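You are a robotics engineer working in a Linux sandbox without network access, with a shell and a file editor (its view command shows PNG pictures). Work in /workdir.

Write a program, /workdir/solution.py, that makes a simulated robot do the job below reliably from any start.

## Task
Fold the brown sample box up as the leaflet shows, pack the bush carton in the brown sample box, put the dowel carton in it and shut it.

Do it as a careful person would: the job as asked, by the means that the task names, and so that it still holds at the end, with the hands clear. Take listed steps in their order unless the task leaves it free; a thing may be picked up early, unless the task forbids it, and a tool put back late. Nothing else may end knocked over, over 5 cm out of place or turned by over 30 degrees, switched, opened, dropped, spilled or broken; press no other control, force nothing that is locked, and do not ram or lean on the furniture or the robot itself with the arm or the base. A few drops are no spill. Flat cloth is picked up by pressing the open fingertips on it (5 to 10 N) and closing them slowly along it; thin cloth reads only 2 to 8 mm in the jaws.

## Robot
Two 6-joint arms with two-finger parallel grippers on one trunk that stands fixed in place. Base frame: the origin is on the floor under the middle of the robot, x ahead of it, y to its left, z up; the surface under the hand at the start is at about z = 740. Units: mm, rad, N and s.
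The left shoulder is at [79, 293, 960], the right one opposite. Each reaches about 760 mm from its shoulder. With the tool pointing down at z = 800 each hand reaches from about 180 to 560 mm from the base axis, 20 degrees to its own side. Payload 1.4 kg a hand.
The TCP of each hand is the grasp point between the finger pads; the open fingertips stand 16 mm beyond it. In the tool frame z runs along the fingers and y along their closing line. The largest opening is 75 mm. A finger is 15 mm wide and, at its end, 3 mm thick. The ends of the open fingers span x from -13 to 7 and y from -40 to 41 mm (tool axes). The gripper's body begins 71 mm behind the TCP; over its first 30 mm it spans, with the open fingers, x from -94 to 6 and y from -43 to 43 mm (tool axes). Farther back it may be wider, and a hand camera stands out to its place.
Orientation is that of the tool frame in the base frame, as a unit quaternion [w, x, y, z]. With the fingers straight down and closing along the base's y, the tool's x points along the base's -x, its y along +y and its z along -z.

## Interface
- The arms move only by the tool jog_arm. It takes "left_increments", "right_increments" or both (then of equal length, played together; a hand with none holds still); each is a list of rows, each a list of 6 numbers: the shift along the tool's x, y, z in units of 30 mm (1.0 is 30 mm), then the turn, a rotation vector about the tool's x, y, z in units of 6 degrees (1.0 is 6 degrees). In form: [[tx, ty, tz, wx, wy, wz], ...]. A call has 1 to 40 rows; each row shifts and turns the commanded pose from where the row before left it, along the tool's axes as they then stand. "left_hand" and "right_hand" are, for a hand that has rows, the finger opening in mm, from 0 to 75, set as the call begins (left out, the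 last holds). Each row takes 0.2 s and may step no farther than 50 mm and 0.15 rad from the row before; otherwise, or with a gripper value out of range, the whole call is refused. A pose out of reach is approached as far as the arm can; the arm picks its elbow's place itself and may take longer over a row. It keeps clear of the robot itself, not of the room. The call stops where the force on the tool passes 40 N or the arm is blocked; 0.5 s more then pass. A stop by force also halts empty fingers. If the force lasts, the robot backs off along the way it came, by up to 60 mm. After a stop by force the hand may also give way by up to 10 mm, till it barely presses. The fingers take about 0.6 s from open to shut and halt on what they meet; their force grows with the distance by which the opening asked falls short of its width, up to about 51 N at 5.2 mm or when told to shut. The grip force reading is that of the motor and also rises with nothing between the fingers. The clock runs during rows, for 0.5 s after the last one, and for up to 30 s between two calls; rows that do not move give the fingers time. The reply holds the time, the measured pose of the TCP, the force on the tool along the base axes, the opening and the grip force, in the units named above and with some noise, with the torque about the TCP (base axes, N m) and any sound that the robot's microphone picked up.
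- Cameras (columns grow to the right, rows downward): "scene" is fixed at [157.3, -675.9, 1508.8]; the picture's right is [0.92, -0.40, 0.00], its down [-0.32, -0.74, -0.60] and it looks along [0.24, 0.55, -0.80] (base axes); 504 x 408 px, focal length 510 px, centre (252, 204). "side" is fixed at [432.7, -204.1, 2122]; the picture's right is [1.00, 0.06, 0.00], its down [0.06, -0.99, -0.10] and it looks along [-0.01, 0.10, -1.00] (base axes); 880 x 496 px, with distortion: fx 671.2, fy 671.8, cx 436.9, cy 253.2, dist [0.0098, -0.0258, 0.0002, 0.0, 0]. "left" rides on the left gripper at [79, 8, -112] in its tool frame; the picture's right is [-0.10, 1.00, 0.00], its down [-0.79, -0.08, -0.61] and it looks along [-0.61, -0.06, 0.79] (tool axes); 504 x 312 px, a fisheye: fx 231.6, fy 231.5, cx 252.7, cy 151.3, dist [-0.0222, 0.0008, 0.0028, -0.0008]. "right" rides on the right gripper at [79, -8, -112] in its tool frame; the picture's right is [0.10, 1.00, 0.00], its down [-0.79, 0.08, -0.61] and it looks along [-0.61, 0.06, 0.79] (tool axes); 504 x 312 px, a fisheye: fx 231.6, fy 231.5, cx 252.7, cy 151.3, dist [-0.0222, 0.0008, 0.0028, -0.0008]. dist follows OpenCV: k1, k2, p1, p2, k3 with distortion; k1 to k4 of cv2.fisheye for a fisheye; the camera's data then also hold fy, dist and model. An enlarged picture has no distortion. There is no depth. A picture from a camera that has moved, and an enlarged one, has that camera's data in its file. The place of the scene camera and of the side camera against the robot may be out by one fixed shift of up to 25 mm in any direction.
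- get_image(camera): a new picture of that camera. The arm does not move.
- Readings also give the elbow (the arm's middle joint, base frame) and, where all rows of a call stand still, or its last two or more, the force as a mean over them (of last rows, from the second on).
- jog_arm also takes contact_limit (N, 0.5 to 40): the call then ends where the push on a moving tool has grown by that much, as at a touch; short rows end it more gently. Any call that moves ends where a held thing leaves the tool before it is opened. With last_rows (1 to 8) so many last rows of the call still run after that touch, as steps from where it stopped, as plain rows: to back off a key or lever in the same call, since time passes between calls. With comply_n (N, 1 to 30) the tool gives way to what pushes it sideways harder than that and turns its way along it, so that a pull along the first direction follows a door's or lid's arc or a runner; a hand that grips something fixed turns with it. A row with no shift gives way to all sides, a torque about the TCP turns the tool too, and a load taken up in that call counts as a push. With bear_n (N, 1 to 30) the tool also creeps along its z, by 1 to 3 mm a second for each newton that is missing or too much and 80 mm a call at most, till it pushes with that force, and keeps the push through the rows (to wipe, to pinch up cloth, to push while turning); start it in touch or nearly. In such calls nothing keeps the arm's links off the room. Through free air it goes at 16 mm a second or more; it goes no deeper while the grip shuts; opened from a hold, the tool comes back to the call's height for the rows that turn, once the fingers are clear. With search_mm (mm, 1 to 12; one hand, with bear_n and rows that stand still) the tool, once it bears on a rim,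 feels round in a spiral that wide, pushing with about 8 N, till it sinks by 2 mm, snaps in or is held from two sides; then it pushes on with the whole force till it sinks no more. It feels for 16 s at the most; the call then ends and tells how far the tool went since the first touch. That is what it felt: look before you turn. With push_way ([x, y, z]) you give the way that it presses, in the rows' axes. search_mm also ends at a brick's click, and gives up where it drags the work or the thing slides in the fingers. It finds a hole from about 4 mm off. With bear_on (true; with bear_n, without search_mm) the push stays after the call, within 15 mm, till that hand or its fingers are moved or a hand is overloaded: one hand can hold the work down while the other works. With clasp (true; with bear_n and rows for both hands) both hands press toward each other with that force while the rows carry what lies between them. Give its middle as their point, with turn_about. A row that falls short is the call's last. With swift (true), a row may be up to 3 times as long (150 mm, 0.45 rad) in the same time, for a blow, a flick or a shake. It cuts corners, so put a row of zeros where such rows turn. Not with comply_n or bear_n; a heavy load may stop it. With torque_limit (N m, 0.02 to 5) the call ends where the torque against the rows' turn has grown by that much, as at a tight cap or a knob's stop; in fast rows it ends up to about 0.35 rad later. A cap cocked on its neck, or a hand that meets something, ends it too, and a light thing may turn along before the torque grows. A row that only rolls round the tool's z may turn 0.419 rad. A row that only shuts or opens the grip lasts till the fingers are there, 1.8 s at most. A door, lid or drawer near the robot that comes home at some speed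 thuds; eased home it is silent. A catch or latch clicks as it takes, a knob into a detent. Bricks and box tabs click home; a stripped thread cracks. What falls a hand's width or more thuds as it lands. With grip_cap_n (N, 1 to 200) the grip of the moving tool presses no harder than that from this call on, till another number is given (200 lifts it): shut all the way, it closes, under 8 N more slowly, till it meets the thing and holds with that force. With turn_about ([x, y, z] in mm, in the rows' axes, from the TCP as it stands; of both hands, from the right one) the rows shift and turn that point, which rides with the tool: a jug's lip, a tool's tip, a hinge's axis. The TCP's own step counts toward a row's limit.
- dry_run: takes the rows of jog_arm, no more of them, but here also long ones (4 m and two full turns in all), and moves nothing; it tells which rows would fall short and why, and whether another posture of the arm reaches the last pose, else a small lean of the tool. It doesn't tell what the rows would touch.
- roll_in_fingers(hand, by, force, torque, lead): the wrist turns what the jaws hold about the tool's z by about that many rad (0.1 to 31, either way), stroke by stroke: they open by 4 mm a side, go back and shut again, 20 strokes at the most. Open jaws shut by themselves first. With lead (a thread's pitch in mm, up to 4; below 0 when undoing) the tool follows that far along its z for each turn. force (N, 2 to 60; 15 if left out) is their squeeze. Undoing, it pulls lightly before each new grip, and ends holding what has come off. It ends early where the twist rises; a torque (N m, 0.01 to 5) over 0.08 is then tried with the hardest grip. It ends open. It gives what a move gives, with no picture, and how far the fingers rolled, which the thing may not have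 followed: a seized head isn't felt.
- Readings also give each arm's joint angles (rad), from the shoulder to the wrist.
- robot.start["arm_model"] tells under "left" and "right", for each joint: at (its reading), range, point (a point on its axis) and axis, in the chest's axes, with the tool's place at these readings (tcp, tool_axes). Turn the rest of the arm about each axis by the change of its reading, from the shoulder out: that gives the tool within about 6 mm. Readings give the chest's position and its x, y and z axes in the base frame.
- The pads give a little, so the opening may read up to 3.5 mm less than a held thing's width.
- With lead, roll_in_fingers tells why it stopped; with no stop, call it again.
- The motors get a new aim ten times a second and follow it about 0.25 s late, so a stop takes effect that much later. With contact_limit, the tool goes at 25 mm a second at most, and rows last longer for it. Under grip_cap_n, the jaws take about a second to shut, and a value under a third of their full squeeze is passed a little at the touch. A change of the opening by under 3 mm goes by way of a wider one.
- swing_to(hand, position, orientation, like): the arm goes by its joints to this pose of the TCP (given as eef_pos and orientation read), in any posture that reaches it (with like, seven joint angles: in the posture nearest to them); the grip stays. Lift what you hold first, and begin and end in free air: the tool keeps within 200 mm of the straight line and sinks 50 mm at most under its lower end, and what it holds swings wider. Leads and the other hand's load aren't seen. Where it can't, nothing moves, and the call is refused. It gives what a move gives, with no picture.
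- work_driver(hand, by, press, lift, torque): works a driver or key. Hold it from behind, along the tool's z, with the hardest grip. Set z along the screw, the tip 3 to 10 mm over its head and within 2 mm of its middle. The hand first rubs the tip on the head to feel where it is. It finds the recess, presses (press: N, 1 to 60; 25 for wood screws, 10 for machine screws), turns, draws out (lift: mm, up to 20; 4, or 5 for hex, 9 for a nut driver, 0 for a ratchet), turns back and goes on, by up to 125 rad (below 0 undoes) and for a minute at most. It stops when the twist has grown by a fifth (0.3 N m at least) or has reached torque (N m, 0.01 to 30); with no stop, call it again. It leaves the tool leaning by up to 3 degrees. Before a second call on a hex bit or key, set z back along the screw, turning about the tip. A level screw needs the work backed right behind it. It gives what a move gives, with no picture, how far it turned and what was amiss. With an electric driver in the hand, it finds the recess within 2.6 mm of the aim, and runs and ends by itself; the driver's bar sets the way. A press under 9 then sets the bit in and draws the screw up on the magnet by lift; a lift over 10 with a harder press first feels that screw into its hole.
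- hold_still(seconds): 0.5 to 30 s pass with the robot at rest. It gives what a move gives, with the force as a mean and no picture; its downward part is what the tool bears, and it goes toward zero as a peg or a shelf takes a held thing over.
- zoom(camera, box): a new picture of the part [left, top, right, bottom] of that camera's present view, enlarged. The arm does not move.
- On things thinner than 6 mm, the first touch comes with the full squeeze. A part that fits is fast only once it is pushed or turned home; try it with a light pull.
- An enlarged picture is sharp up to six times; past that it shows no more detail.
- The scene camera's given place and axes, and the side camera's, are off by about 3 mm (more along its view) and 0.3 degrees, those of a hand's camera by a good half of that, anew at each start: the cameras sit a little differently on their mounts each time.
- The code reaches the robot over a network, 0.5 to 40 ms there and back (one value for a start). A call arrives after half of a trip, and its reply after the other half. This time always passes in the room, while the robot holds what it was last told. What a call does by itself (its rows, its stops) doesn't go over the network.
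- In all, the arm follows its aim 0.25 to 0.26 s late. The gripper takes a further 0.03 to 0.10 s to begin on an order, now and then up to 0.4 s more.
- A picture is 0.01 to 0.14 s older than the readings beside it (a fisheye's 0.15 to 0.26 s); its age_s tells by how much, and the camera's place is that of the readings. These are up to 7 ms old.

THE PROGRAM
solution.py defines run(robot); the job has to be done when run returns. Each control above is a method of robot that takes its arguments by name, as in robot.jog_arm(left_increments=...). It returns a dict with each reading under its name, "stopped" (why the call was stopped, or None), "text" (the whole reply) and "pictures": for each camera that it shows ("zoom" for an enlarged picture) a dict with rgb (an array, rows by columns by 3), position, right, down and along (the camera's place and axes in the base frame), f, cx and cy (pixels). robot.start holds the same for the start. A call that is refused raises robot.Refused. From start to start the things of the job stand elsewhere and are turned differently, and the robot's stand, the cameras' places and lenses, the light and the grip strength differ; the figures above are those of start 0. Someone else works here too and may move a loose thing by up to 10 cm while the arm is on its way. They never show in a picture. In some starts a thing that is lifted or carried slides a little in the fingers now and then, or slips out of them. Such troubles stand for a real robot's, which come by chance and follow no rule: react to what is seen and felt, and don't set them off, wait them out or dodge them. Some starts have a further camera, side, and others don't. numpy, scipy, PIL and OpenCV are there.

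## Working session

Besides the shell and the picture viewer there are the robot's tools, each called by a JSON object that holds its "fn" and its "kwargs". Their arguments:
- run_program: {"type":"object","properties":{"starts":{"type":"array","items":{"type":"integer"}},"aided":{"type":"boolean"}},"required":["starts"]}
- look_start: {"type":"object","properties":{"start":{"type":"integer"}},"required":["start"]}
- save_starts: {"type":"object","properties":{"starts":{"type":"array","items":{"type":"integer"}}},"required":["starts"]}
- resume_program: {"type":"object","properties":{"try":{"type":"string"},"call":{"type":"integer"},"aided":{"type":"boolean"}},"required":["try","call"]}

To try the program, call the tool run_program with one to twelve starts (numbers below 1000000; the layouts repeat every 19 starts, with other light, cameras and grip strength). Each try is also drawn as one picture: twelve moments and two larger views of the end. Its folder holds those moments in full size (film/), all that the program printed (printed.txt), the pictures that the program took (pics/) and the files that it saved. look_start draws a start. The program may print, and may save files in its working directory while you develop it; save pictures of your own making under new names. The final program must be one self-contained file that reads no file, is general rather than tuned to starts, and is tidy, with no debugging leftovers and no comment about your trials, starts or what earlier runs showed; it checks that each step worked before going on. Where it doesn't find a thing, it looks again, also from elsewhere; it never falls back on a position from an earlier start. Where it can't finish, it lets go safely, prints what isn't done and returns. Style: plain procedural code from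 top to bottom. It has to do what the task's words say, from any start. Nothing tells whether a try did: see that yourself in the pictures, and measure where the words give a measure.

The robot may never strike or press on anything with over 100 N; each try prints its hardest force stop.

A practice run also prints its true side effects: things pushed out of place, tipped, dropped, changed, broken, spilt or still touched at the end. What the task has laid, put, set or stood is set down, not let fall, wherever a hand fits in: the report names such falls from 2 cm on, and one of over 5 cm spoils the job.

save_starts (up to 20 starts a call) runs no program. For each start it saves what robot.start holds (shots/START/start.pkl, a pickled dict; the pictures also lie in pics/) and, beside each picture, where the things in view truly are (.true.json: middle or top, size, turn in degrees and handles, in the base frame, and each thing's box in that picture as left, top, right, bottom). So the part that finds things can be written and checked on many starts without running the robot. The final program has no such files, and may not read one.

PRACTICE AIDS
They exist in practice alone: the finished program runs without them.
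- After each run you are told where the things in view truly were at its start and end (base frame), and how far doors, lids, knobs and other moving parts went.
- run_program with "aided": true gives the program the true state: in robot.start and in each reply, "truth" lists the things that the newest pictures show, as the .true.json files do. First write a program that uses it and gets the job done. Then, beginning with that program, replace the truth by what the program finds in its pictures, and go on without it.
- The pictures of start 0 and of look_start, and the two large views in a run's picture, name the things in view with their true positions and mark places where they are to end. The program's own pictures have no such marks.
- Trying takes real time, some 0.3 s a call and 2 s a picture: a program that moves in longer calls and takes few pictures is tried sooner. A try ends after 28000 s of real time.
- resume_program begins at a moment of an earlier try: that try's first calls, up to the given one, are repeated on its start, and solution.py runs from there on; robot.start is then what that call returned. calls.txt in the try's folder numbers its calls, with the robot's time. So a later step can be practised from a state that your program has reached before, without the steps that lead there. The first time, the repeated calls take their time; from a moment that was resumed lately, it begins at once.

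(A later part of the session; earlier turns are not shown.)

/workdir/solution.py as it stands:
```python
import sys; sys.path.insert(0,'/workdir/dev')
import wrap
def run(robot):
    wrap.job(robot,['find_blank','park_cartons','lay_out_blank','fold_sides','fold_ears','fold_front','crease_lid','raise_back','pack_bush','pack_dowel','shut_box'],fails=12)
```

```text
truly, parts that move: brown sample box lid flap turns from 90 (shut) to 0 (open) degrees: 0 at the start, 0 to 114.1 on the way, 86 at the end; brown sample box right lid wing turns from 90 (shut) to 0 (open) degrees: 0 at the start, 0 to 153 on the way, 90.5 at the end; brown sample box lid turns from 90 (shut) to 0 (open) degrees: 0 at the start, -1 to 93.9 on the way, 93.9 at the end; brown sample box right back ear turns from 90 (shut) to 0 (open) degrees: 0 at the start, -7.9 to 150.5 on the way, 89.5 at the end; brown sample box left lid wing turns from 90 (shut) to 0 (open) degrees: 0 at the start, 0 to 149.3 on the way, 88.2 at the end; brown sample box back wall turns from 90 (shut) to 0 (open) degrees: -0 at the start, -0.8 to 90.5 on the way, 88.2 at the end; brown sample box left back ear turns from 90 (shut) to 0 (open) degrees: 0 at the start, -12.8 to 152.3 on the way, 89.5 at the end; brown sample box right front ear turns from 90 (shut) to 0 (open) degrees: -0 at the start, -7.7 to 135.6 on the way, 89.6 at the end
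== find_blank True call 12 t9 [472 -41 183]
== park_cartons True call 21 t26 [472 -41 183]
== lay_out_blank True call 51 t69 [350 -38 180]
== fold_sides True call 206 t331 [412 -24 175]
== fold_ears True call 310 t540 [377 -27 177]
  [342] ['roll_front', 'lock_front'] heard: click, click
== fold_front True call 349 t636 [376 -29 179]
  [362] ['attempt', 'lift'] stopped in row 4 (right hand): the arm was blocked (hand on something outside); the commanded pose is now the measured one
lift: stopped in row 4 (right hand): the arm was blocked (hand on something outside); the commanded pose is now the measured one
== crease_lid True call 576 t999 [376  -7 178]
== raise_back True call 604 t1064 [376  -7 178]
== pack_bush True call 619 t1085 [376  -7 177]
== pack_dowel True call 634 t1107 [376  -7 177]
== shut_box True call 666 t1168 [376 -12 177]
wall 1264 near side:90 far side:90 near front ear:90 far front ear:90 front:90 top:78 inner:102 back:88 lid:94 near wing:90 far wing:88 flap:86

start 68: the program ran to its end; ended at 1129 s after 670 calls; force stops 0; side effects: none; picture: runs/087_start68/film.png
truly, at the start (base frame, mm): brown sample box middle [403.0, -283.0, 741.0], turned -168.0 degrees; bush carton middle [516.0, 273.0, 748.0], turned 172.0 degrees; brown sample box inside top [403.0, -284.0, 743.0], turned -168.0 degrees; dowel carton middle [452.0, 110.0, 748.0], turned 70.0 degrees; brown sample box right front ear middle [266.0, -207.0, 741.0], turned to -0.0 degrees (shut 90.0, open 0.0); brown sample box right side middle [286.0, -307.0, 741.0], turned to -0.0 degrees (shut 90.0, open 0.0); brown sample box front wall middle [382.0, -181.0, 741.0], turned to -0.0 degrees (shut 90.0, open 0.0); brown sample box wall top middle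 [375.0, -150.0, 741.0], turned to -0.0 degrees (shut 90.0, open 0.0); brown sample box inner wall middle [369.0, -121.0, 741.0], turned to -0.0 degrees (shut 90.0, open 0.0); brown sample box right back ear middle [308.0, -408.0, 741.0], turned to 0.0 degrees (shut 90.0, open 0.0); brown sample box back wall middle [424.0, -385.0, 741.0], turned to -0.0 degrees (shut 90.0, open 0.0); brown sample box left front ear middle [499.0, -158.0, 741.0], turned to -0.0 degrees (shut 90.0, open 0.0); brown sample box left side middle [520.0, -258.0, 741.0], turned to -0.0 degrees (shut 90.0, open 0.0); brown sample box right lid wing middle [340.0, -507.0, 741.0], turned to 0.0 degrees (shut 90.0, open 0.0); brown sample box left back ear middle [541.0, -359.0, 741.0], turned to 0.0 degrees (shut 90.0, open 0.0); brown sample box lid middle [445.0, -482.0, 741.0], turned to 0.0 degrees (shut 90.0, open 0.0)
truly, at the end (base frame, mm): brown sample box middle [361.0, 17.0, 741.0], turned 178.0 degrees; bush carton middle [424.0, 249.0, 748.0], turned 179.0 degrees; brown sample box inside top [361.0, 15.0, 743.0], turned 178.0 degrees; dowel carton middle [312.0, 250.0, 748.0], turned 0.0 degrees; brown sample box wall top middle [364.0, 90.0, 797.0], turned to 78.8 degrees (shut 90.0, open 0.0); brown sample box inner wall middle [364.0, 87.0, 771.0], turned to 100.3 degrees (shut 90.0, open 0.0); brown sample box front wall middle [364.0, 94.0, 769.0], turned to 89.6 degrees (shut 90.0, open 0.0); brown sample box right front ear middle [301.0, 92.0, 770.0], turned to 89.6 degrees (shut 90.0, open 0.0); brown sample box left front ear middle [426.0, 88.0, 770.0], turned to 89.6 degrees (shut 90.0, open 0.0); brown sample box right side middle [269.0, 20.0, 769.0], turned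 to 88.7 degrees (shut 90.0, open 0.0); brown sample box lid flap middle [351.0, -271.0, 761.0], turned to 55.7 degrees (shut 90.0, open 0.0); brown sample box left side middle [453.0, 14.0, 769.0], turned to 88.7 degrees (shut 90.0, open 0.0); brown sample box right back ear middle [296.0, -55.0, 770.0], turned to 88.7 degrees (shut 90.0, open 0.0); brown sample box left back ear middle [421.0, -59.0, 770.0], turned to 88.8 degrees (shut 90.0, open 0.0); brown sample box back wall middle [357.0, -87.0, 742.0], turned to 0.0 degrees (shut 90.0, open 0.0); brown sample box lid middle [354.0, -186.0, 742.0], turned to -0.0 degrees (shut 90.0, open 0.0)
truly, parts that move: brown sample box right front ear turns from 90 (shut) to 0 (open) degrees: -0 at the start, -6.3 to 137.9 on the way, 89.6 at the end; brown sample box right side turns from 90 (shut) to 0 (open) degrees: -0 at the start, -0 to 138.9 on the way, 88.7 at the end; brown sample box front wall turns from 90 (shut) to 0 (open) degrees: -0 at the start, -1.1 to 92.7 on the way, 89.6 at the end; brown sample box wall top turns from 90 (shut) to 0 (open) degrees: -0 at the start, -0.8 to 79.8 on the way, 78.8 at the end; brown sample box inner wall turns from 90 (shut) to 0 (open) degrees: -0 at the start, -0 to 122.8 on the way, 100.3 at the end; brown sample box right back ear turns from 90 (shut) to 0 (open) degrees: 0 at the start, -6.5 to 152.1 on the way, 88.7 at the end; brown sample box back wall turns from 90 (shut) to 0 (open) degrees: -0 at the start, -1 to 0.4 on the way, 0 at the end; brown sample box left front ear turns from 90 (shut) to 0 (open) degrees: -0 at the start, -12.3 to 137.1 on the way, 89.6 at the end
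== find_blank True call 12 t8 [ 403 -283  192]
== park_cartons True call 43 t49 [ 403 -283  192]
== lay_out_blank True call 82 t111 [339 -39 180]
== fold_sides True call 221 t328 [397 -23 174]
== fold_ears True call 326 t536 [368 -23 175]
  [358] ['roll_front', 'lock_front'] heard: click, click
== fold_front True call 365 t631 [369 -21 175]
== crease_lid True call 580 t979 [379  -6 177]
lift_lid: the right hand cannot reach its goal
lift_lid: the right hand cannot reach its goal
lift_lid: the right hand cannot reach its goal
lift_lid: the right hand cannot reach its goal
lift_lid: the right hand cannot reach its goal
lift_lid: the right hand cannot reach its goal
lift_lid: the right hand cannot reach its goal
== raise_back False call 670 t1129 [361  17 178]
wall 1210 near side:89 far side:89 near front ear:90 far front ear:90 near back ear:89 far back ear:89 front:90 top:79 inner:100 back:0 lid:-0 flap:56

start 69: the program ran to its end; ended at 1188 s after 702 calls; force stops 1, the hardest at 40 N; side effects: none; picture: runs/087_start69/film.png
truly, at the start (base frame, mm): brown sample box middle [443.0, -142.0, 741.0], turned -163.0 degrees; bush carton middle [572.0, 167.0, 748.0], turned 171.0 degrees; brown sample box inside top [444.0, -144.0, 743.0], turned -163.0 degrees; dowel carton middle [322.0, 197.0, 748.0], turned -34.0 degrees; brown sample box right front ear middle [300.0, -79.0, 741.0], turned to -0.0 degrees (shut 90.0, open 0.0); brown sample box right side middle [329.0, -177.0, 741.0], turned to -0.0 degrees (shut 90.0, open 0.0); brown sample box front wall middle [413.0, -42.0, 741.0], turned to -0.0 degrees (shut 90.0, open 0.0); brown sample box wall top middle [404.0, -13.0, 741.0], turned to -0.0 degrees (shut 90.0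, open 0.0); brown sample box inner wall middle [395.0, 16.0, 741.0], turned to -0.0 degrees (shut 90.0, open 0.0); brown sample box right back ear middle [359.0, -275.0, 741.0], turned to 0.0 degrees (shut 90.0, open 0.0); brown sample box back wall middle [474.0, -242.0, 741.0], turned to -0.0 degrees (shut 90.0, open 0.0); brown sample box left front ear middle [527.0, -9.0, 741.0], turned to -0.0 degrees (shut 90.0, open 0.0); brown sample box left side middle [557.0, -107.0, 741.0], turned to -0.0 degrees (shut 90.0, open 0.0); brown sample box right lid wing middle [400.0, -371.0, 741.0], turned to 0.0 degrees (shut 90.0, open 0.0); brown sample box left back ear middle [587.0, -205.0, 741.0], turned to 0.0 degrees (shut 90.0, open 0.0); brown sample box lid middle [503.0, -336.0, 741.0], turned to 0.0 degrees (shut 90.0, open 0.0)
truly, at the end (base frame, mm): brown sample box middle [377.0, -14.0, 741.0], turned 177.0 degrees; bush carton middle [408.0, -15.0, 751.0], turned 86.0 degrees; dowel carton middle [339.0, -8.0, 751.0], turned -94.0 degrees; brown sample box wall top middle [381.0, 59.0, 797.0], turned to 78.3 degrees (shut 90.0, open 0.0); brown sample box front wall middle [381.0, 63.0, 769.0], turned to 89.6 degrees (shut 90.0, open 0.0); brown sample box inner wall middle [380.0, 56.0, 771.0], turned to 100.8 degrees (shut 90.0, open 0.0); brown sample box lid flap middle [380.0, 52.0, 767.0], turned to 86.5 degrees (shut 90.0, open 0.0); brown sample box left front ear middle [443.0, 56.0, 769.0], turned to 89.6 degrees (shut 90.0, open 0.0); brown sample box lid middle [376.0, -20.0, 793.0], turned to 93.5 degrees (shut 90.0, open 0.0); brown sample box right lid wing middle [289.0, -13.0, 772.0], turned to 89.3 degrees (shut 90.0, open 0.0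); brown sample box right side middle [285.0, -9.0, 769.0], turned to 89.6 degrees (shut 90.0, open 0.0); brown sample box left lid wing middle [464.0, -22.0, 772.0], turned to 88.1 degrees (shut 90.0, open 0.0); brown sample box left side middle [468.0, -19.0, 769.0], turned to 89.6 degrees (shut 90.0, open 0.0); brown sample box back wall middle [372.0, -91.0, 769.0], turned to 89.0 degrees (shut 90.0, open 0.0); brown sample box right back ear middle [310.0, -84.0, 769.0], turned to 89.5 degrees (shut 90.0, open 0.0); brown sample box left back ear middle [435.0, -91.0, 769.0], turned to 89.6 degrees (shut 90.0, open 0.0)
truly, parts that move: brown sample box right front ear turns from 90 (shut) to 0 (open) degrees: -0 at the start, -5.6 to 135.7 on the way, 89.6 at the end; brown sample box right side turns from 90 (shut) to 0 (open) degrees: -0 at the start, -0 to 138.5 on the way, 89.6 at the end; brown sample box front wall turns from 90 (shut) to 0 (open) degrees: -0 at the start, -0.4 to 92.1 on the way, 89.6 at the end; brown sample box wall top turns from 90 (shut) to 0 (open) degrees: -0 at the start, -0.8 to 79.7 on the way, 78.3 at the end; brown sample box inner wall turns from 90 (shut) to 0 (open) degrees: -0 at the start, -0 to 122.7 on the way, 100.8 at the end; brown sample box right back ear turns from 90 (shut) to 0 (open) degrees: 0 at the start, -5.8 to 150.5 on the way, 89.5 at the end; brown sample box back wall turns from 90 (shut) to 0 (open) degrees: -0 at the start, -1.6 to 90.4 on the way, 89 at the end; brown sample box left front ear turns from 90 (shut) to 0 (open) degrees: -0 at the start, -7.6 to 137.3 on the way, 89.6 at the end
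== find_blank True call 12 t9 [ 443 -142  197]
== park_cartons True call 32 t38 [ 443 -142  197]
== lay_out_blank True call 62 t80 [341 -47 181]
== fold_sides True call 219 t328 [399 -28 175]
  [283] ['raise_panel', 'attempt'] stopped in row 1 (left hand): the force on the tool passed its limit at 40 N (the readings are from after the stop); the commanded pose is now the measured one
lift: stopped in row 1 (left hand): the force on the tool passed its limit at 40 N (the readings are from after the stop); the commanded pose is now the measured one
== fold_ears True call 334 t550 [368 -29 177]
  [366] ['roll_front', 'lock_front'] heard: click, click
== fold_front True call 373 t646 [368 -28 177]
  [386] ['attempt', 'lift'] stopped in row 4 (right hand): the arm was blocked (hand on something outside); the commanded pose is now the measured one
lift: stopped in row 4 (right hand): the arm was blocked (hand on something outside); the commanded pose is now the measured one
== crease_lid True call 612 t1021 [377 -10 177]
== raise_back True call 640 t1086 [376 -11 177]
== pack_bush True call 655 t1105 [376 -11 177]
== pack_dowel True call 670 t1128 [376 -11 177]
== shut_box True call 702 t1188 [377 -14 177]
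wall 1298 near side:90 far side:90 near front ear:90 far front ear:90 front:90 top:78 inner:101 back:89 lid:94 near wing:89 far wing:88 flap:86

start 70: the program ran to its end; ended at 1217 s after 728 calls; force stops 1, the hardest at 40 N; side effects: none; picture: runs/087_start70/film.png
truly, at the start (base frame, mm): brown sample box middle [360.0, -174.0, 741.0], turned 163.0 degrees; bush carton middle [451.0, 91.0, 748.0], turned 111.0 degrees; brown sample box inside top [360.0, -176.0, 743.0], turned 163.0 degrees; dowel carton middle [587.0, 146.0, 748.0], turned -130.0 degrees; brown sample box back wall middle [330.0, -274.0, 741.0], turned to -0.0 degrees (shut 90.0, open 0.0); brown sample box right side middle [247.0, -139.0, 741.0], turned to -0.0 degrees (shut 90.0, open 0.0); brown sample box front wall middle [391.0, -75.0, 741.0], turned to -0.0 degrees (shut 90.0, open 0.0); brown sample box left side middle [474.0, -209.0, 741.0], turned to -0.0 degrees (shut 90.0, open 0.0); brown sample box wall top middle [400.0, -45.0, 741.0], turned to -0.0 degrees (shut 90.0, open 0.0); brown sample box right back ear middle [216.0, -237.0, 741.0], turned to 0.0 degrees (shut 90.0, open 0.0); brown sample box right front ear middle [277.0, -41.0, 741.0], turned to -0.0 degrees (shut 90.0, open 0.0); brown sample box left back ear middle [444.0, -307.0, 741.0], turned to 0.0 degrees (shut 90.0, open 0.0); brown sample box left front ear middle [504.0, -111.0, 741.0], turned to -0.0 degrees (shut 90.0, open 0.0); brown sample box inner wall middle [409.0, -16.0, 741.0], turned to -0.0 degrees (shut 90.0, open 0.0); brown sample box lid middle [300.0, -368.0, 741.0], turned to -0.0 degrees (shut 90.0, open 0.0); brown sample box right lid wing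 middle [196.0, -340.0, 741.0], turned to 0.0 degrees (shut 90.0, open 0.0)
truly, at the end (base frame, mm): brown sample box middle [376.0, -16.0, 741.0], turned 177.0 degrees; bush carton middle [411.0, -13.0, 751.0], turned 86.0 degrees; brown sample box inside top [376.0, -17.0, 743.0], turned 177.0 degrees; dowel carton middle [341.0, -9.0, 751.0], turned 87.0 degrees; brown sample box wall top middle [381.0, 58.0, 797.0], turned to 79.8 degrees (shut 90.0, open 0.0); brown sample box front wall middle [381.0, 61.0, 769.0], turned to 89.6 degrees (shut 90.0, open 0.0); brown sample box inner wall middle [380.0, 54.0, 771.0], turned to 99.4 degrees (shut 90.0, open 0.0); brown sample box lid flap middle [380.0, 50.0, 767.0], turned to 87.3 degrees (shut 90.0, open 0.0); brown sample box right front ear middle [318.0, 61.0, 769.0], turned to 89.6 degrees (shut 90.0, open 0.0); brown sample box left front ear middle [443.0, 54.0, 769.0], turned to 89.6 degrees (shut 90.0, open 0.0); brown sample box lid middle [376.0, -21.0, 793.0], turned to 92.9 degrees (shut 90.0, open 0.0); brown sample box right lid wing middle [290.0, -14.0, 772.0], turned to 90.9 degrees (shut 90.0, open 0.0); brown sample box right side middle [285.0, -11.0, 769.0], turned to 89.5 degrees (shut 90.0, open 0.0); brown sample box left lid wing middle [464.0, -23.0, 772.0], turned to 88.1 degrees (shut 90.0, open 0.0); brown sample box left side middle [468.0, -21.0, 769.0], turned to 89.6 degrees (shut 90.0, open 0.0); brown sample box back wall middle [372.0, -92.0, 769.0], turned to 89.8 degrees (shut 90.0, open 0.0)
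truly, parts that move: brown sample box back wall turns from 90 (shut) to 0 (open) degrees: -0 at the start, -0.6 to 90.4 on the way, 89.8 at the end; brown sample box right side turns from 90 (shut) to 0 (open) degrees: -0 at the start, -0 to 141.4 on the way, 89.5 at the end; brown sample box front wall turns from 90 (shut) to 0 (open) degrees: -0 at the start, -2 to 90.7 on the way, 89.6 at the end; brown sample box left side turns from 90 (shut) to 0 (open) degrees: -0 at the start, -0 to 140.6 on the way, 89.6 at the end; brown sample box wall top turns from 90 (shut) to 0 (open) degrees: -0 at the start, -0.7 to 81 on the way, 79.8 at the end; brown sample box right back ear turns from 90 (shut) to 0 (open) degrees: 0 at the start, -11 to 151.4 on the way, 89.6 at the end; brown sample box right front ear turns from 90 (shut) to 0 (open) degrees: -0 at the start, -10.8 to 137.8 on the way, 89.6 at the end; brown sample box left back ear turns from 90 (shut) to 0 (open) degrees: 0 at the start, -12.2 to 153.1 on the way, 90 at the end
== find_blank True call 12 t8 [ 360 -174  163]
== park_cartons True call 41 t49 [ 360 -174  163]
== lay_out_blank True call 71 t95 [342 -30 181]
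  [140] ['attempt', 'lift'] stopped in row 4 (right hand): the force on the tool passed its limit at 40 N (the readings are from after the stop); the commanded pose is now the measured one
lift: stopped in row 4 (right hand): the force on the tool passed its limit at 40 N (the readings are from after the stop); the commanded pose is now the measured one
== fold_sides True call 249 t367 [391 -21 174]
== fold_ears True call 356 t580 [368 -25 177]
  [386] ['roll_front', 'lock_front'] heard: click, click
== fold_front True call 393 t671 [369 -24 177]
== crease_lid True call 638 t1053 [376  -9 177]
== raise_back True call 666 t1118 [376 -10 177]
== pack_bush True call 681 t1137 [376 -10 177]
== pack_dowel True call 696 t1157 [376 -10 177]
== shut_box True call 728 t1217 [376 -16 177]
wall 1342 near side:90 far side:90 near front ear:90 far front ear:90 front:90 top:80 inner:99 back:90 lid:93 near wing:91 far wing:88 flap:87

start 71: the program ran to its end; ended at 1091 s after 639 calls; force stops 1, the hardest at 40 N; side effects: none; picture: runs/087_start71/film.png
truly, at the start (base frame, mm): brown sample box middle [411.0, -92.0, 741.0], turned -162.0 degrees; bush carton middle [638.0, 313.0, 748.0], turned -8.0 degrees; brown sample box inside top [412.0, -94.0, 743.0], turned -162.0 degrees; dowel carton middle [485.0, 258.0, 748.0], turned 49.0 degrees; brown sample box right lid wing middle [374.0, -322.0, 741.0], turned to 0.0 degrees (shut 90.0, open 0.0); brown sample box lid flap middle [505.0, -375.0, 741.0], turned to 0.0 degrees (shut 90.0, open 0.0); brown sample box lid middle [475.0, -285.0, 741.0], turned to 0.0 degrees (shut 90.0, open 0.0); brown sample box right back ear middle [330.0, -227.0, 741.0], turned to 0.0 degrees (shut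 90.0, open 0.0); brown sample box back wall middle [444.0, -191.0, 741.0], turned to -0.0 degrees (shut 90.0, open 0.0); brown sample box left lid wing middle [579.0, -254.0, 741.0], turned to 0.0 degrees (shut 90.0, open 0.0); brown sample box right side middle [298.0, -130.0, 741.0], turned to -0.0 degrees (shut 90.0, open 0.0); brown sample box left back ear middle [556.0, -152.0, 741.0], turned to 0.0 degrees (shut 90.0, open 0.0)
truly, at the end (base frame, mm): brown sample box middle [376.0, -18.0, 741.0], turned 177.0 degrees; bush carton middle [410.0, -17.0, 751.0], turned -93.0 degrees; brown sample box inside top [376.0, -20.0, 743.0], turned 177.0 degrees; dowel carton middle [342.0, -14.0, 751.0], turned -93.0 degrees; brown sample box wall top middle [380.0, 55.0, 797.0], turned to 79.0 degrees (shut 90.0, open 0.0); brown sample box front wall middle [380.0, 59.0, 769.0], turned to 89.6 degrees (shut 90.0, open 0.0); brown sample box inner wall middle [380.0, 52.0, 771.0], turned to 100.1 degrees (shut 90.0, open 0.0); brown sample box lid flap middle [379.0, 48.0, 767.0], turned to 87.3 degrees (shut 90.0, open 0.0); brown sample box right front ear middle [318.0, 59.0, 769.0], turned to 89.6 degrees (shut 90.0, open 0.0); brown sample box left front ear middle [442.0, 52.0, 769.0], turned to 89.6 degrees (shut 90.0, open 0.0); brown sample box lid middle [376.0, -23.0, 793.0], turned to 92.8 degrees (shut 90.0, open 0.0); brown sample box right lid wing middle [290.0, -16.0, 772.0], turned to 93.3 degrees (shut 90.0, open 0.0); brown sample box right side middle [284.0, -13.0, 769.0], turned to 89.5 degrees (shut 90.0, open 0.0); brown sample box left lid wing middle [463.0, -25.0, 772.0], turned to 88.2 degrees (shut 90.0, open 0.0); brown sample box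 left side middle [468.0, -23.0, 769.0], turned to 89.5 degrees (shut 90.0, open 0.0); brown sample box back wall middle [372.0, -95.0, 769.0], turned to 89.8 degrees (shut 90.0, open 0.0)
truly, parts that move: brown sample box right lid wing turns from 90 (shut) to 0 (open) degrees: 0 at the start, 0 to 158.1 on the way, 93.3 at the end; brown sample box lid flap turns from 90 (shut) to 0 (open) degrees: 0 at the start, 0 to 115.1 on the way, 87.3 at the end; brown sample box lid turns from 90 (shut) to 0 (open) degrees: 0 at the start, -1.8 to 92.8 on the way, 92.8 at the end; brown sample box right back ear turns from 90 (shut) to 0 (open) degrees: 0 at the start, -9.4 to 153 on the way, 89.6 at the end; brown sample box back wall turns from 90 (shut) to 0 (open) degrees: -0 at the start, -1.4 to 90.4 on the way, 89.8 at the end; brown sample box left lid wing turns from 90 (shut) to 0 (open) degrees: 0 at the start, 0 to 150.1 on the way, 88.2 at the end; brown sample box right side turns from 90 (shut) to 0 (open) degrees: -0 at the start, -0 to 140.7 on the way, 89.5 at the end; brown sample box left back ear turns from 90 (shut) to 0 (open) degrees: 0 at the start, -12 to 153.3 on the way, 89.6 at the end
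== find_blank True call 12 t9 [411 -92 198]
== park_cartons True call 31 t40 [411 -92 198]
== lay_out_blank True call 61 t80 [340 -45 182]
== fold_sides True call 183 t284 [406 -27 175]
  [249] ['raise_panel', 'attempt'] stopped in row 1 (left hand): the force on the tool passed its limit at 40 N (the readings are from after the stop); the commanded pose is now the measured one
lift: stopped in row 1 (left hand): the force on the tool passed its limit at 40 N (the readings are from after the stop); the commanded pose is now the measured one
== fold_ears True call 300 t508 [370 -26 175]
  [331] ['roll_front', 'lock_front'] heard: click, click
== fold_front True call 338 t602 [370 -26 175]
== crease_lid True call 535 t914 [376 -14 177]
== raise_back True call 563 t978 [376 -15 177]
== pack_bush True call 578 t997 [376 -15 177]
== pack_dowel True call 607 t1032 [376 -15 177]
== shut_box True call 639 t1091 [376 -18 177]
wall 1248 near side:90 far side:90 near front ear:90 far front ear:90 front:90 top:79 inner:100 back:90 lid:93 near wing:93 far wing:88 flap:87

start 72: the program ran to its end; ended at 1277 s after 765 calls; force stops 0; side effects: none; picture: runs/087_start72/film.png
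truly, at the start (base frame, mm): brown sample box middle [425.0, -182.0, 741.0], turned -12.0 degrees; bush carton middle [401.0, 164.0, 748.0], turned 53.0 degrees; brown sample box inside top [425.0, -181.0, 743.0], turned -12.0 degrees; dowel carton middle [608.0, 138.0, 748.0], turned -26.0 degrees; brown sample box left side middle [308.0, -158.0, 741.0], turned to -0.0 degrees (shut 90.0, open 0.0); brown sample box left back ear middle [330.0, -57.0, 741.0], turned to 0.0 degrees (shut 90.0, open 0.0); brown sample box left front ear middle [287.0, -258.0, 741.0], turned to -0.0 degrees (shut 90.0, open 0.0); brown sample box back wall middle [446.0, -80.0, 741.0], turned to -0.0 degrees (shut 90.0, open 0.0); brown sample box front wall middle [403.0, -284.0, 741.0], turned to -0.0 degrees (shut 90.0, open 0.0); brown sample box wall top middle [397.0, -314.0, 741.0], turned to -0.0 degrees (shut 90.0, open 0.0); brown sample box inner wall middle [391.0, -344.0, 741.0], turned to -0.0 degrees (shut 90.0, open 0.0); brown sample box right side middle [541.0, -207.0, 741.0], turned to -0.0 degrees (shut 90.0, open 0.0); brown sample box left lid wing middle [362.0, 42.0, 741.0], turned to 0.0 degrees (shut 90.0, open 0.0); brown sample box lid middle [467.0, 17.0, 741.0], turned to 0.0 degrees (shut 90.0, open 0.0); brown sample box right back ear middle [562.0, -107.0, 741.0], turned to 0.0 degrees (shut 90.0, open 0.0); brown sample box right front ear middle [520.0, -307.0, 741.0], turned to -0.0 degrees (shut 90.0, open 0.0)
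truly, at the end (base frame, mm): brown sample box middle [381.0, 6.0, 741.0], turned 3.0 degrees; bush carton middle [416.0, 1.0, 751.0], turned 95.0 degrees; brown sample box inside top [381.0, 7.0, 743.0], turned 3.0 degrees; dowel carton middle [422.0, -441.0, 748.0], turned 180.0 degrees; brown sample box lid flap middle [370.0, 229.0, 895.0], turned to 51.6 degrees (shut 90.0, open 0.0); brown sample box left lid wing middle [287.0, 162.0, 843.0], turned to 91.5 degrees (shut 90.0, open 0.0); brown sample box lid middle [373.0, 177.0, 825.0], turned to 0.1 degrees (shut 90.0, open 0.0); brown sample box right lid wing middle [461.0, 170.0, 843.0], turned to 87.5 degrees (shut 90.0, open 0.0); brown sample box left back ear middle [315.0, 76.0, 770.0], turned to 88.9 degrees (shut 90.0, open 0.0); brown sample box wall top middle [385.0, -68.0, 797.0], turned to 80.6 degrees (shut 90.0, open 0.0); brown sample box left front ear middle [322.0, -71.0, 770.0], turned to 89.6 degrees (shut 90.0, open 0.0); brown sample box back wall middle [377.0, 103.0, 760.0], turned to 41.3 degrees (shut 90.0, open 0.0); brown sample box front wall middle [385.0, -71.0, 769.0], turned to 89.6 degrees (shut 90.0, open 0.0); brown sample box inner wall middle [385.0, -64.0, 771.0], turned to 98.5 degrees (shut 90.0, open 0.0); brown sample box right back ear middle [440.0, 82.0, 770.0], turned to 89.8 degrees (shut 90.0, open 0.0); brown sample box left side middle [289.0, 1.0, 769.0], turned to 88.7 degrees (shut 90.0, open 0.0)
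truly, parts that move: brown sample box left side turns from 90 (shut) to 0 (open) degrees: -0 at the start, -0 to 140.4 on the way, 88.7 at the end; brown sample box left back ear turns from 90 (shut) to 0 (open) degrees: 0 at the start, -8.8 to 150.7 on the way, 88.9 at the end; brown sample box left front ear turns from 90 (shut) to 0 (open) degrees: -0 at the start, -8.6 to 136.5 on the way, 89.6 at the end; brown sample box back wall turns from 90 (shut) to 0 (open) degrees: -0 at the start, -0.9 to 90.3 on the way, 41.3 at the end; brown sample box front wall turns from 90 (shut) to 0 (open) degrees: -0 at the start, -1.4 to 91.1 on the way, 89.6 at the end; brown sample box wall top turns from 90 (shut) to 0 (open) degrees: -0 at the start, -3.6 to 81.6 on the way, 80.6 at the end; brown sample box inner wall turns from 90 (shut) to 0 (open) degrees: -0 at the start, -0.1 to 122.8 on the way, 98.5 at the end; brown sample box right side turns from 90 (shut) to 0 (open) degrees: -0 at the start, -0 to 142.5 on the way, 88.7 at the end
== find_blank True call 12 t8 [425 182 192]
== park_cartons True call 80 t122 [425 181 192]
== lay_out_blank True call 119 t180 [341 -34 180]
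== fold_sides True call 257 t392 [391 -25 175]
== fold_ears True call 396 t646 [372 -25 175]
  [427] ['roll_front', 'lock_front'] heard: click, click
== fold_front True call 434 t740 [373 -24 176]
== crease_lid True call 635 t1064 [380  -5 177]
== raise_back True call 663 t1129 [380  -6 177]
== pack_bush False call 765 t1276 [381  -6 177]
wall 1430 near side:89 near front ear:90 far back ear:90 near back ear:89 front:90 top:81 inner:98 back:41 lid:0 far wing:88 near wing:92 flap:52

start 62: the program ran to its end; ended at 1211 s after 712 calls; force stops 1, the hardest at 40 N; side effects: none; picture: runs/087_start62/film.png
truly, at the start (base frame, mm): brown sample box middle [363.0, -188.0, 741.0], turned 159.0 degrees; bush carton middle [588.0, 42.0, 748.0], turned -2.0 degrees; brown sample box inside top [362.0, -189.0, 743.0], turned 159.0 degrees; dowel carton middle [428.0, -23.0, 751.0], turned -98.0 degrees; brown sample box back wall middle [326.0, -285.0, 741.0], turned to -0.0 degrees (shut 90.0, open 0.0); brown sample box left side middle [474.0, -230.0, 741.0], turned to 0.0 degrees (shut 90.0, open 0.0); brown sample box left back ear middle [438.0, -326.0, 741.0], turned to 0.0 degrees (shut 90.0, open 0.0); brown sample box front wall middle [399.0, -90.0, 741.0], turned to -0.0 degrees (shut 90.0, open 0.0); brown sample box right side middle [251.0, -146.0, 741.0], turned to -0.0 degrees (shut 90.0, open 0.0); brown sample box left front ear middle [510.0, -134.0, 741.0], turned to -0.0 degrees (shut 90.0, open 0.0); brown sample box right back ear middle [215.0, -242.0, 741.0], turned to 0.0 degrees (shut 90.0, open 0.0); brown sample box lid middle [291.0, -378.0, 741.0], turned to 0.0 degrees (shut 90.0, open 0.0); brown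 sample box wall top middle [410.0, -61.0, 741.0], turned to -0.0 degrees (shut 90.0, open 0.0); brown sample box left lid wing middle [391.0, -419.0, 741.0], turned to 0.0 degrees (shut 90.0, open 0.0); brown sample box inner wall middle [421.0, -33.0, 741.0], turned to -0.0 degrees (shut 90.0, open 0.0); brown sample box right front ear middle [287.0, -50.0, 741.0], turned to -0.0 degrees (shut 90.0, open 0.0)
truly, at the end (base frame, mm): brown sample box middle [378.0, -16.0, 741.0], turned 177.0 degrees; bush carton middle [413.0, -14.0, 751.0], turned -93.0 degrees; brown sample box inside top [378.0, -18.0, 743.0], turned 177.0 degrees; dowel carton middle [342.0, -11.0, 751.0], turned -93.0 degrees; brown sample box wall top middle [382.0, 57.0, 797.0], turned to 79.8 degrees (shut 90.0, open 0.0); brown sample box front wall middle [382.0, 61.0, 769.0], turned to 89.6 degrees (shut 90.0, open 0.0); brown sample box inner wall middle [382.0, 53.0, 771.0], turned to 99.4 degrees (shut 90.0, open 0.0); brown sample box lid flap middle [382.0, 49.0, 767.0], turned to 86.0 degrees (shut 90.0, open 0.0); brown sample box right front ear middle [320.0, 61.0, 769.0], turned to 89.6 degrees (shut 90.0, open 0.0); brown sample box left front ear middle [444.0, 54.0, 769.0], turned to 89.6 degrees (shut 90.0, open 0.0); brown sample box lid middle [378.0, -22.0, 793.0], turned to 93.9 degrees (shut 90.0, open 0.0); brown sample box right lid wing middle [291.0, -15.0, 772.0], turned to 89.1 degrees (shut 90.0, open 0.0); brown sample box right side middle [287.0, -11.0, 769.0], turned to 89.6 degrees (shut 90.0, open 0.0); brown sample box left lid wing middle [466.0, -25.0, 772.0], turned to 88.1 degrees (shut 90.0, open 0.0); brown sample box left side middle [470.0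, -21.0, 769.0], turned to 89.6 degrees (shut 90.0, open 0.0); brown sample box back wall middle [374.0, -93.0, 769.0], turned to 88.6 degrees (shut 90.0, open 0.0)
truly, parts that move: brown sample box back wall turns from 90 (shut) to 0 (open) degrees: -0 at the start, -1.2 to 90.5 on the way, 88.6 at the end; brown sample box left side turns from 90 (shut) to 0 (open) degrees: 0 at the start, 0 to 141.1 on the way, 89.6 at the end; brown sample box left back ear turns from 90 (shut) to 0 (open) degrees: 0 at the start, -10.3 to 152.2 on the way, 89.7 at the end; brown sample box front wall turns from 90 (shut) to 0 (open) degrees: -0 at the start, -0.7 to 91.6 on the way, 89.6 at the end; brown sample box right side turns from 90 (shut) to 0 (open) degrees: -0 at the start, -0 to 137.9 on the way, 89.6 at the end; brown sample box left front ear turns from 90 (shut) to 0 (open) degrees: -0 at the start, -10.1 to 137.2 on the way, 89.6 at the end; brown sample box right back ear turns from 90 (shut) to 0 (open) degrees: 0 at the start, -4.8 to 149.9 on the way, 89.5 at the end; brown sample box lid turns from 90 (shut) to 0 (open) degrees: 0 at the start, -1.4 to 93.9 on the way, 93.9 at the end
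== find_blank True call 12 t8 [ 363 -188  159]
== park_cartons True call 50 t66 [ 338 -159  165]
== lay_out_blank True call 80 t109 [346 -49 178]
  [90] ['attempt', 'lift'] stopped in row 2 (right hand): the force on the tool passed its limit at 40 N (the readings are from after the stop); the commanded pose is now the measured one
lift: stopped in row 2 (right hand): the force on the tool passed its limit at 40 N (the readings are from after the stop); the commanded pose is now the measured one
== fold_sides True call 242 t363 [400 -26 175]
== fold_ears True call 359 t588 [369 -28 176]
  [391] ['roll_front', 'lock_front'] heard: click, click
== fold_front True call 398 t683 [370 -27 176]
== crease_lid True call 622 t1047 [378  -9 177]
== raise_back True call 650 t1111 [378 -10 177]
== pack_bush True call 665 t1130 [378 -10 177]
== pack_dowel True call 680 t1151 [378 -10 177]
== shut_box True call 712 t1211 [378 -16 177]
wall 1389 near side:90 far side:90 near front ear:90 far front ear:90 front:90 top:80 inner:99 back:89 lid:94 near wing:89 far wing:88 flap:86

start 58: the program ran to its end; ended at 1191 s after 676 calls; force stops 0; side effects: none; picture: runs/087_start58/film.png
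truly, at the start (base frame, mm): brown sample box middle [443.0, -338.0, 741.0], turned 164.0 degrees; bush carton middle [623.0, 146.0, 748.0], turned -106.0 degrees; brown sample box inside top [443.0, -340.0, 743.0], turned 164.0 degrees; dowel carton middle [435.0, 76.0, 748.0], turned -172.0 degrees; brown sample box right side middle [329.0, -305.0, 741.0], turned to -0.0 degrees (shut 90.0, open 0.0); brown sample box right front ear middle [357.0, -206.0, 741.0], turned to -0.0 degrees (shut 90.0, open 0.0); brown sample box right back ear middle [300.0, -403.0, 741.0], turned to 0.0 degrees (shut 90.0, open 0.0); brown sample box front wall middle [472.0, -238.0, 741.0], turned to -0.0 degrees (shut 90.0, open 0.0); brown sample box wall top middle [481.0, -208.0, 741.0], turned to -0.0 degrees (shut 90.0, open 0.0); brown sample box inner wall middle [489.0, -179.0, 741.0], turned to -0.0 degrees (shut 90.0, open 0.0); brown sample box back wall middle [414.0, -438.0, 741.0], turned to -0.0 degrees (shut 90.0, open 0.0); brown sample box right lid wing middle [282.0, -506.0, 741.0], turned to 0.0 degrees (shut 90.0, open 0.0); brown sample box left side middle [558.0, -371.0, 741.0], turned to -0.0 degrees (shut 90.0, open 0.0); brown sample box left front ear middle [586.0, -272.0, 741.0], turned to -0.0 degrees (shut 90.0, open 0.0); brown sample box lid middle [387.0, -533.0, 741.0], turned to 0.0 degrees (shut 90.0, open 0.0); brown sample box left back ear middle [529.0, -470.0, 741.0], turned to 0.0 degrees (shut 90.0, open 0.0)
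truly, at the end (base frame, mm): brown sample box middle [378.0, -10.0, 741.0], turned 177.0 degrees; bush carton middle [410.0, -11.0, 751.0], turned 86.0 degrees; brown sample box inside top [378.0, -12.0, 743.0], turned 177.0 degrees; dowel carton middle [341.0, -3.0, 751.0], turned 86.0 degrees; brown sample box wall top middle [382.0, 63.0, 797.0], turned to 81.7 degrees (shut 90.0, open 0.0); brown sample box front wall middle [383.0, 66.0, 769.0], turned to 89.5 degrees (shut 90.0, open 0.0); brown sample box inner wall middle [382.0, 59.0, 770.0], turned to 97.4 degrees (shut 90.0, open 0.0); brown sample box lid flap middle [382.0, 56.0, 767.0], turned to 87.5 degrees (shut 90.0, open 0.0); brown sample box right front ear middle [320.0, 67.0, 769.0], turned to 89.6 degrees (shut 90.0, open 0.0); brown sample box left front ear middle [445.0, 59.0, 769.0], turned to 89.6 degrees (shut 90.0, open 0.0); brown sample box lid middle [378.0, -15.0, 793.0], turned to 92.7 degrees (shut 90.0, open 0.0); brown sample box right lid wing middle [292.0, -8.0, 772.0], turned to 91.7 degrees (shut 90.0, open 0.0); brown sample box right side middle [287.0, -5.0, 769.0], turned to 89.5 degrees (shut 90.0, open 0.0); brown sample box left lid wing middle [466.0, -18.0, 772.0], turned to 88.1 degrees (shut 90.0, open 0.0); brown sample box left side middle [470.0, -16.0, 769.0], turned to 89.5 degrees (shut 90.0, open 0.0); brown sample box back wall middle [374.0, -87.0, 769.0], turned to 90.0 degrees (shut 90.0, open 0.0)
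truly, parts that move: brown sample box right side turns from 90 (shut) to 0 (open) degrees: -0 at the start, -0 to 140.4 on the way, 89.5 at the end; brown sample box right front ear turns from 90 (shut) to 0 (open) degrees: -0 at the start, -8.6 to 136.1 on the way, 89.6 at the end; brown sample box right back ear turns from 90 (shut) to 0 (open) degrees: 0 at the start, -8.8 to 152.8 on the way, 89.6 at the end; brown sample box front wall turns from 90 (shut) to 0 (open) degrees: -0 at the start, -1.2 to 91.8 on the way, 89.5 at the end; brown sample box wall top turns from 90 (shut) to 0 (open) degrees: -0 at the start, -0.8 to 82.6 on the way, 81.7 at the end; brown sample box inner wall turns from 90 (shut) to 0 (open) degrees: -0 at the start, -0 to 123 on the way, 97.4 at the end; brown sample box back wall turns from 90 (shut) to 0 (open) degrees: -0 at the start, -1.9 to 90.4 on the way, 90 at the end; brown sample box right lid wing turns from 90 (shut) to 0 (open) degrees: 0 at the start, 0 to 155.3 on the way, 91.7 at the end
== find_blank True call 12 t8 [ 443 -338  164]
== park_cartons True call 41 t54 [ 443 -338  164]
== lay_out_blank True call 81 t117 [344 -44 180]
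== fold_sides True call 217 t355 [412 -21 175]
== fold_ears True call 323 t570 [371 -23 177]
  [354] ['roll_front', 'lock_front'] heard: click, click
== fold_front True call 361 t663 [371 -23 177]
== crease_lid True call 586 t1022 [378  -9 177]
== raise_back True call 614 t1087 [378  -9 177]
== pack_bush True call 629 t1106 [378  -9 177]
== pack_dowel True call 644 t1129 [378  -9 177]
== shut_box True call 676 t1190 [378 -10 177]
wall 1356 near side:90 far side:90 near front ear:90 far front ear:90 front:90 top:82 inner:97 back:90 lid:93 near wing:92 far wing:88 flap:88
```

```bash
cd /workdir; cp dev/keep/solution_082.py solution.py; cp -r dev/parts dev/keep/parts_087
tail -16 runs/087_start68/notes.txt | cut -c1-150; echo; tail -32 runs/087_start72/notes.txt | cut -c1-150; echo; awk '$1>415 && $1<825' runs/087_start55/notes.txt | cut -c1-130
```

```text
501 t863 look r  [396 -20 177]  d[-0.1 -1.   0.6] nbear 94/89 nwing 79/79 
519 t892 look r  [397 -21 178]  d[ 1.  -2.2  0.1] nbear 94/89 nwing 90/90 
529 t907 look r  [377  -7 177]  d[-0.9 -0.2  0.2] nbear 94/89 
532 t910 look r  [377 -11 177]  d[-1.6 -4.   0.7] nbear 94/89 flap -0/1 
548 t933 look r  [375  -8 177]  d[-3.4 -2.7  0.8] nbear 94/89 flap 17/21 
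564 t956 look r  [374  -5 178]  d[-4.5 -0.5  0.9] nbear 94/89 flap 31/36 
580 t979 look r  [378  -9 177]  d[-0.9 -2.7  0.7] nbear 94/89 flap 56/57 
583 t983 look l  [377 -10 177]  d[-1.2 -4.2  0.3] nbear 94/89 back 0/0 
594 t1001 look l  [373  -1 178]  d[-0.5 -2.5  0.5] nbear 94/89 back 0/0 
605 t1018 look l  [368   5 178]  d[-2.  -2.   0.5] nbear 94/89 back 0/0 
616 t1036 look l  [366  12 178]  d[-0.8 -2.7  0.6] nbear 94/89 back 0/0 
627 t1054 look l  [362  18 179]  d[-0.4 -2.9  0.4] nbear 94/89 back 0/0 
637 t1073 look r  [371  -2 177]  d[-0.7 -0.5  0.2] nbear 94/89 
640 t1079 look l  [372  -6 178]  d[-0.4 -4.6  0.5] nbear 94/89 back 1/-0 
651 t1097 look l  [366   2 178]  d[-2.2 -2.2  0.5] nbear 94/89 back 0/0 
662 t1114 look l  [363   9 178]  d[-1.2 -2.8  0.6] nbear 94/89 back 0/0 

474 t798 look r  [375 -28 177]  d[ 0.2 -3.  -0.3] nbear 93/88 fwing 34/33 
484 t829 look r  [377 -37 177]  d[-0.6 -3.4 -0.4] nbear 93/88 fwing 90/88 
494 t850 look r  [394 -21 177]  d[-1.5  1.2 -0.5] nbear 93/88 
497 t854 look r  [395 -24 177]  d[-0.5 -2.3 -0.1] nbear 93/88 nwing -4/0 
511 t872 look r  [394 -24 178]  d[-1.4 -2.1  0.1] nbear 93/88 nwing 1/6 
527 t895 look r  [393 -24 178]  d[-1.8 -2.7  0.1] nbear 93/88 nwing 25/25 
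544 t919 look r  [397 -22 178]  d[-1.9 -2.2  0.1] nbear 93/88 nwing 38/38 
  choose way_across r (-15, 220, -1) 3
554 t949 look r  [398 -20 178]  d[-2.  -1.7  0.2] nbear 93/88 nwing 80/80 
572 t976 look r  [399 -21 178]  d[-0.  -3.4 -0.2] nbear 93/88 nwing 92/92 
582 t992 look r  [379  -5 177]  d[-0.8  0.8 -0.5] nbear 93/88 
585 t995 look r  [378  -8 177]  d[-1.8 -1.8  0.3] nbear 93/88 flap -1/1 
601 t1018 look r  [377  -4 177]  d[-3.4 -0.1  0.6] nbear 93/88 flap 16/21 
617 t1041 look r  [378  -3 177]  d[-2.6  0.2  0.2] nbear 93/88 flap 28/33 
635 t1064 look r  [378  -6 177]  d[-2.  -0.4  0. ] nbear 93/88 flap 53/56 
638 t1069 look l  [380 -11 177]  d[-0.8 -5.6 -0.2] nbear 93/88 back -0/0 
652 t1098 look l  [381  -8 177]  d[ 1.  -2.3 -0.2] nbear 93/88 back 17/18 
663 t1129 look l  [383  -8 177]  d[ 2.6 -2.8 -0.8] back 41/42 
666 t1133 carton bush l True [311 443 181] [-4.1  3.7  0.6]
674 t1145 look l  [381   6 177]  d[ 0.2 11.7 -0. ]  
685 t1157 carton bush l False [416   4  90] [ 2.1 -4.7  2.9]
688 t1164 carton bush l True [416   5  89] [ 1.9 -3.6  2.1]
694 t1170 look l  [381  -6 177]  d[ 0.3 -0.1  0.2]  
705 t1183 carton bush l False [417  -4  85] [ 2.2 -3.6 -1.3]
713 t1196 carton bush l False [416  -4  88] [ 1.4 -4.2  2.5]
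716 t1203 carton bush l True [417  -3  90] [ 2.  -3.   3.7]
722 t1210 look l  [382  -6 177]  d[ 1.  -0.7 -0. ]  
733 t1224 carton bush l False [419  -3  84] [ 2.6 -2.5 -1.3]
741 t1237 carton bush l False [417  -3  85] [ 0.8 -2.  -0.2]
749 t1250 carton bush l False [419  -5  83] [ 2.7 -4.2 -1.7]
757 t1263 carton bush l False [420  -3  84] [ 4.3 -2.3 -1.3]
765 t1276 carton bush l False [420  -4  83] [ 3.7 -2.5 -1.9]

418 t774 look r  [371 -29 175]  d[-0.9  4.9 -0.1] nbear 94/89 fwing -1/1 
432 t792 look r  [338 -25 174]  d[-2.3  5.3  0. ] nbear 94/89 fwing 3/0 
443 t815 look r  [361 -17 177]  d[-1.3  9.1 -0.3] nbear 94/89 
446 t822 look r  [361 -21 177]  d[-0.7  4.4 -0.4] nbear 94/89 fwing 2/0 
459 t839 look r  [335 -18 175]  d[-1.8  4.4 -0.2] nbear 94/89 fwing 2/0 
470 t862 look r  [361 -16 176]  d[-3.  10.2 -0.2] nbear 94/89 
473 t869 look r  [364 -23 176]  d[-0.7  3.8 -0.4] nbear 94/89 fwing 1/0 
487 t887 look r  [349 -21 174]  d[-0.7  3.4 -0.2] nbear 94/88 fwing 7/5 
503 t908 look r  [346 -21 173]  d[ 1.5  2.1 -0.3] nbear 94/88 fwing 20/20 
519 t927 look r  [311  -8 170]  d[-3.1  7.6 -0.9] nbear 94/88 fwing 7/11 
529 t950 look r  [360 -19 177]  d[-2.3 10.3  0.2] nbear 94/88 
532 t957 look r  [363 -26 176]  d[ 0.7  3.7 -0.1] nbear 94/88 fwing 12/11 
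549 t981 look r  [357 -26 176]  d[ 1.5  3.1 -0.2] nbear 94/88 fwing 31/28 
559 t1002 look r  [353 -18 174]  d[0.1 4.5 0.1] nbear 94/88 fwing 46/44 
569 t1033 look r  [352 -20 174]  d[-0.4  3.7 -0.2] nbear 94/88 fwing 83/81 
585 t1059 look r  [351 -18 172]  d[1.  4.1 0. ] nbear 94/88 fwing 88/87 
595 t1080 look r  [394 -22 177]  d[-1.8  7.3 -0.1] nbear 94/88 
598 t1084 look r  [394 -23 178]  d[-2.   5.9  0.2] nbear 94/88 nwing -5/0 
611 t1100 look r  [394 -23 178]  d[-2.3  6.2  0.3] nbear 94/88 nwing -6/0 
624 t1118 look r  [394 -22 177]  d[-2.3  7.   0.3] nbear 94/88 nwing -3/0 
638 t1136 look r  [392 -20 178]  d[-2.6  7.2  0.2] nbear 94/88 nwing 4/6 
654 t1158 look r  [391 -21 178]  d[-3.1  6.6  0.3] nbear 94/88 nwing 22/22 
671 t1182 look r  [393 -21 178]  d[-1.5  6.3  0. ] nbear 94/88 nwing 28/29 
691 t1210 look r  [396 -21 178]  d[-0.7  6.6  0. ] nbear 94/88 nwing 53/53 
701 t1232 look r  [399 -23 178]  d[-2.5  7.3  0.1] nbear 94/88 nwing 80/79 
720 t1261 look r  [405 -26 180]  d[-0.4  3.7 -0.1] nbear 94/88 nwing 80/79 
740 t1292 look r  [408 -24 182]  d[-0.1  4.5 -0.3] nbear 94/88 nwing 89/88 
750 t1308 look r  [378  -6 176]  d[-1.   8.  -0.1] nbear 94/88 
753 t1311 look r  [376 -11 177]  d[-2.9  3.   0.5] nbear 94/88 flap 1/1 
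770 t1335 look r  [378  -5 176]  d[-5.5  3.9  0.8] nbear 94/88 flap 16/17 
786 t1359 look r  [380   0 176]  d[-5.5  3.4  0.6] nbear 94/88 flap 21/20 
804 t1383 look r  [379   1 176]  d[-5.5  4.4  0.5] nbear 94/88 flap 34/33 
822 t1409 look r  [382   1 176]  d[-2.3  3.4  0.3] nbear 94/88 flap 50/51 
```

```bash
cd /workdir; awk '$1>618 && $1<675' runs/087_start46/notes.txt | cut -c1-130; echo;  awk '$1>563 && $1<608' runs/087_start71/notes.txt | cut -c1-130; echo; grep -c "False" runs/087_*/notes.txt; grep -h "flap" runs/087_*/notes.txt | grep -v "lid" | awk '{for(i=1;i<=NF;i++) if($i=="flap") printf "%s ", $(i+1)}'
```

```text
621 t1091 carton bush l True [461 339  80] [-0.4  1.7 -0.2]
634 t1116 carton bush l True [459 339  81] [-0.3  2.1 -0.2]
647 t1141 carton bush l True [457 341  84] [1.9 2.7 0.5]
653 t1154 look l  [376 -10 177]  d[-1.1 -3.2 -0.4] nbear 93/89 
659 t1161 carton bush l True [411  -9 267] [-0.8 -3.8  0.2]
662 t1167 carton dowel l True [313 252   1] [ 1.7 -0.7  0.6]
668 t1176 look l  [376 -11 177]  d[-1.7 -3.8 -0.6] nbear 93/89 
674 t1183 carton dowel l True [338 -10 266] [-1.8 -7.9 -1. ]

566 t982 carton bush l True [488 317  -7] [-1.4  6.8  0.7]
572 t990 look l  [376 -11 177]  d[0.  3.8 0. ]  
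578 t997 carton bush l True [410 -13 267] [0.3 0.8 0.1]
581 t1001 carton dowel l True [308 252   1] [1.1 5.4 0.2]
592 t1011 carton dowel l False [229 205 180] [-0.1  5.6  0.4]
595 t1014 carton dowel l True [229 201 180] [0.4 2.3 0.3]
601 t1025 look l  [375 -11 177]  d[-1.2  3.5 -0.1]  
607 t1032 carton dowel l True [340  -9 447] [-1.7  2.3 -0.4]

runs/087_start46/notes.txt:1
runs/087_start55/notes.txt:0
runs/087_start58/notes.txt:0
runs/087_start62/notes.txt:0
runs/087_start63/notes.txt:0
runs/087_start66/notes.txt:3
runs/087_start67/notes.txt:0
runs/087_start68/notes.txt:1
runs/087_start69/notes.txt:0
runs/087_start70/notes.txt:0
runs/087_start71/notes.txt:1
runs/087_start72/notes.txt:9
1/1 18/20 32/35 50/52 1/1 16/17 21/20 34/33 50/51 -1/1 16/21 30/34 50/52 -1/1 17/20 32/35 54/56 -1/0 17/20 30/35 51/53 -2/1 18/21 33/37 47/49 2/1 19/21 32/35 44/46 -0/1 17/21 31/36 56/57 -1/1 17/21 34/36 51/53 -1/1 13/16 29/32 52/54 0/1 19/20 33/36 46/48 -1/1 16/21 28/33 53/56 
```

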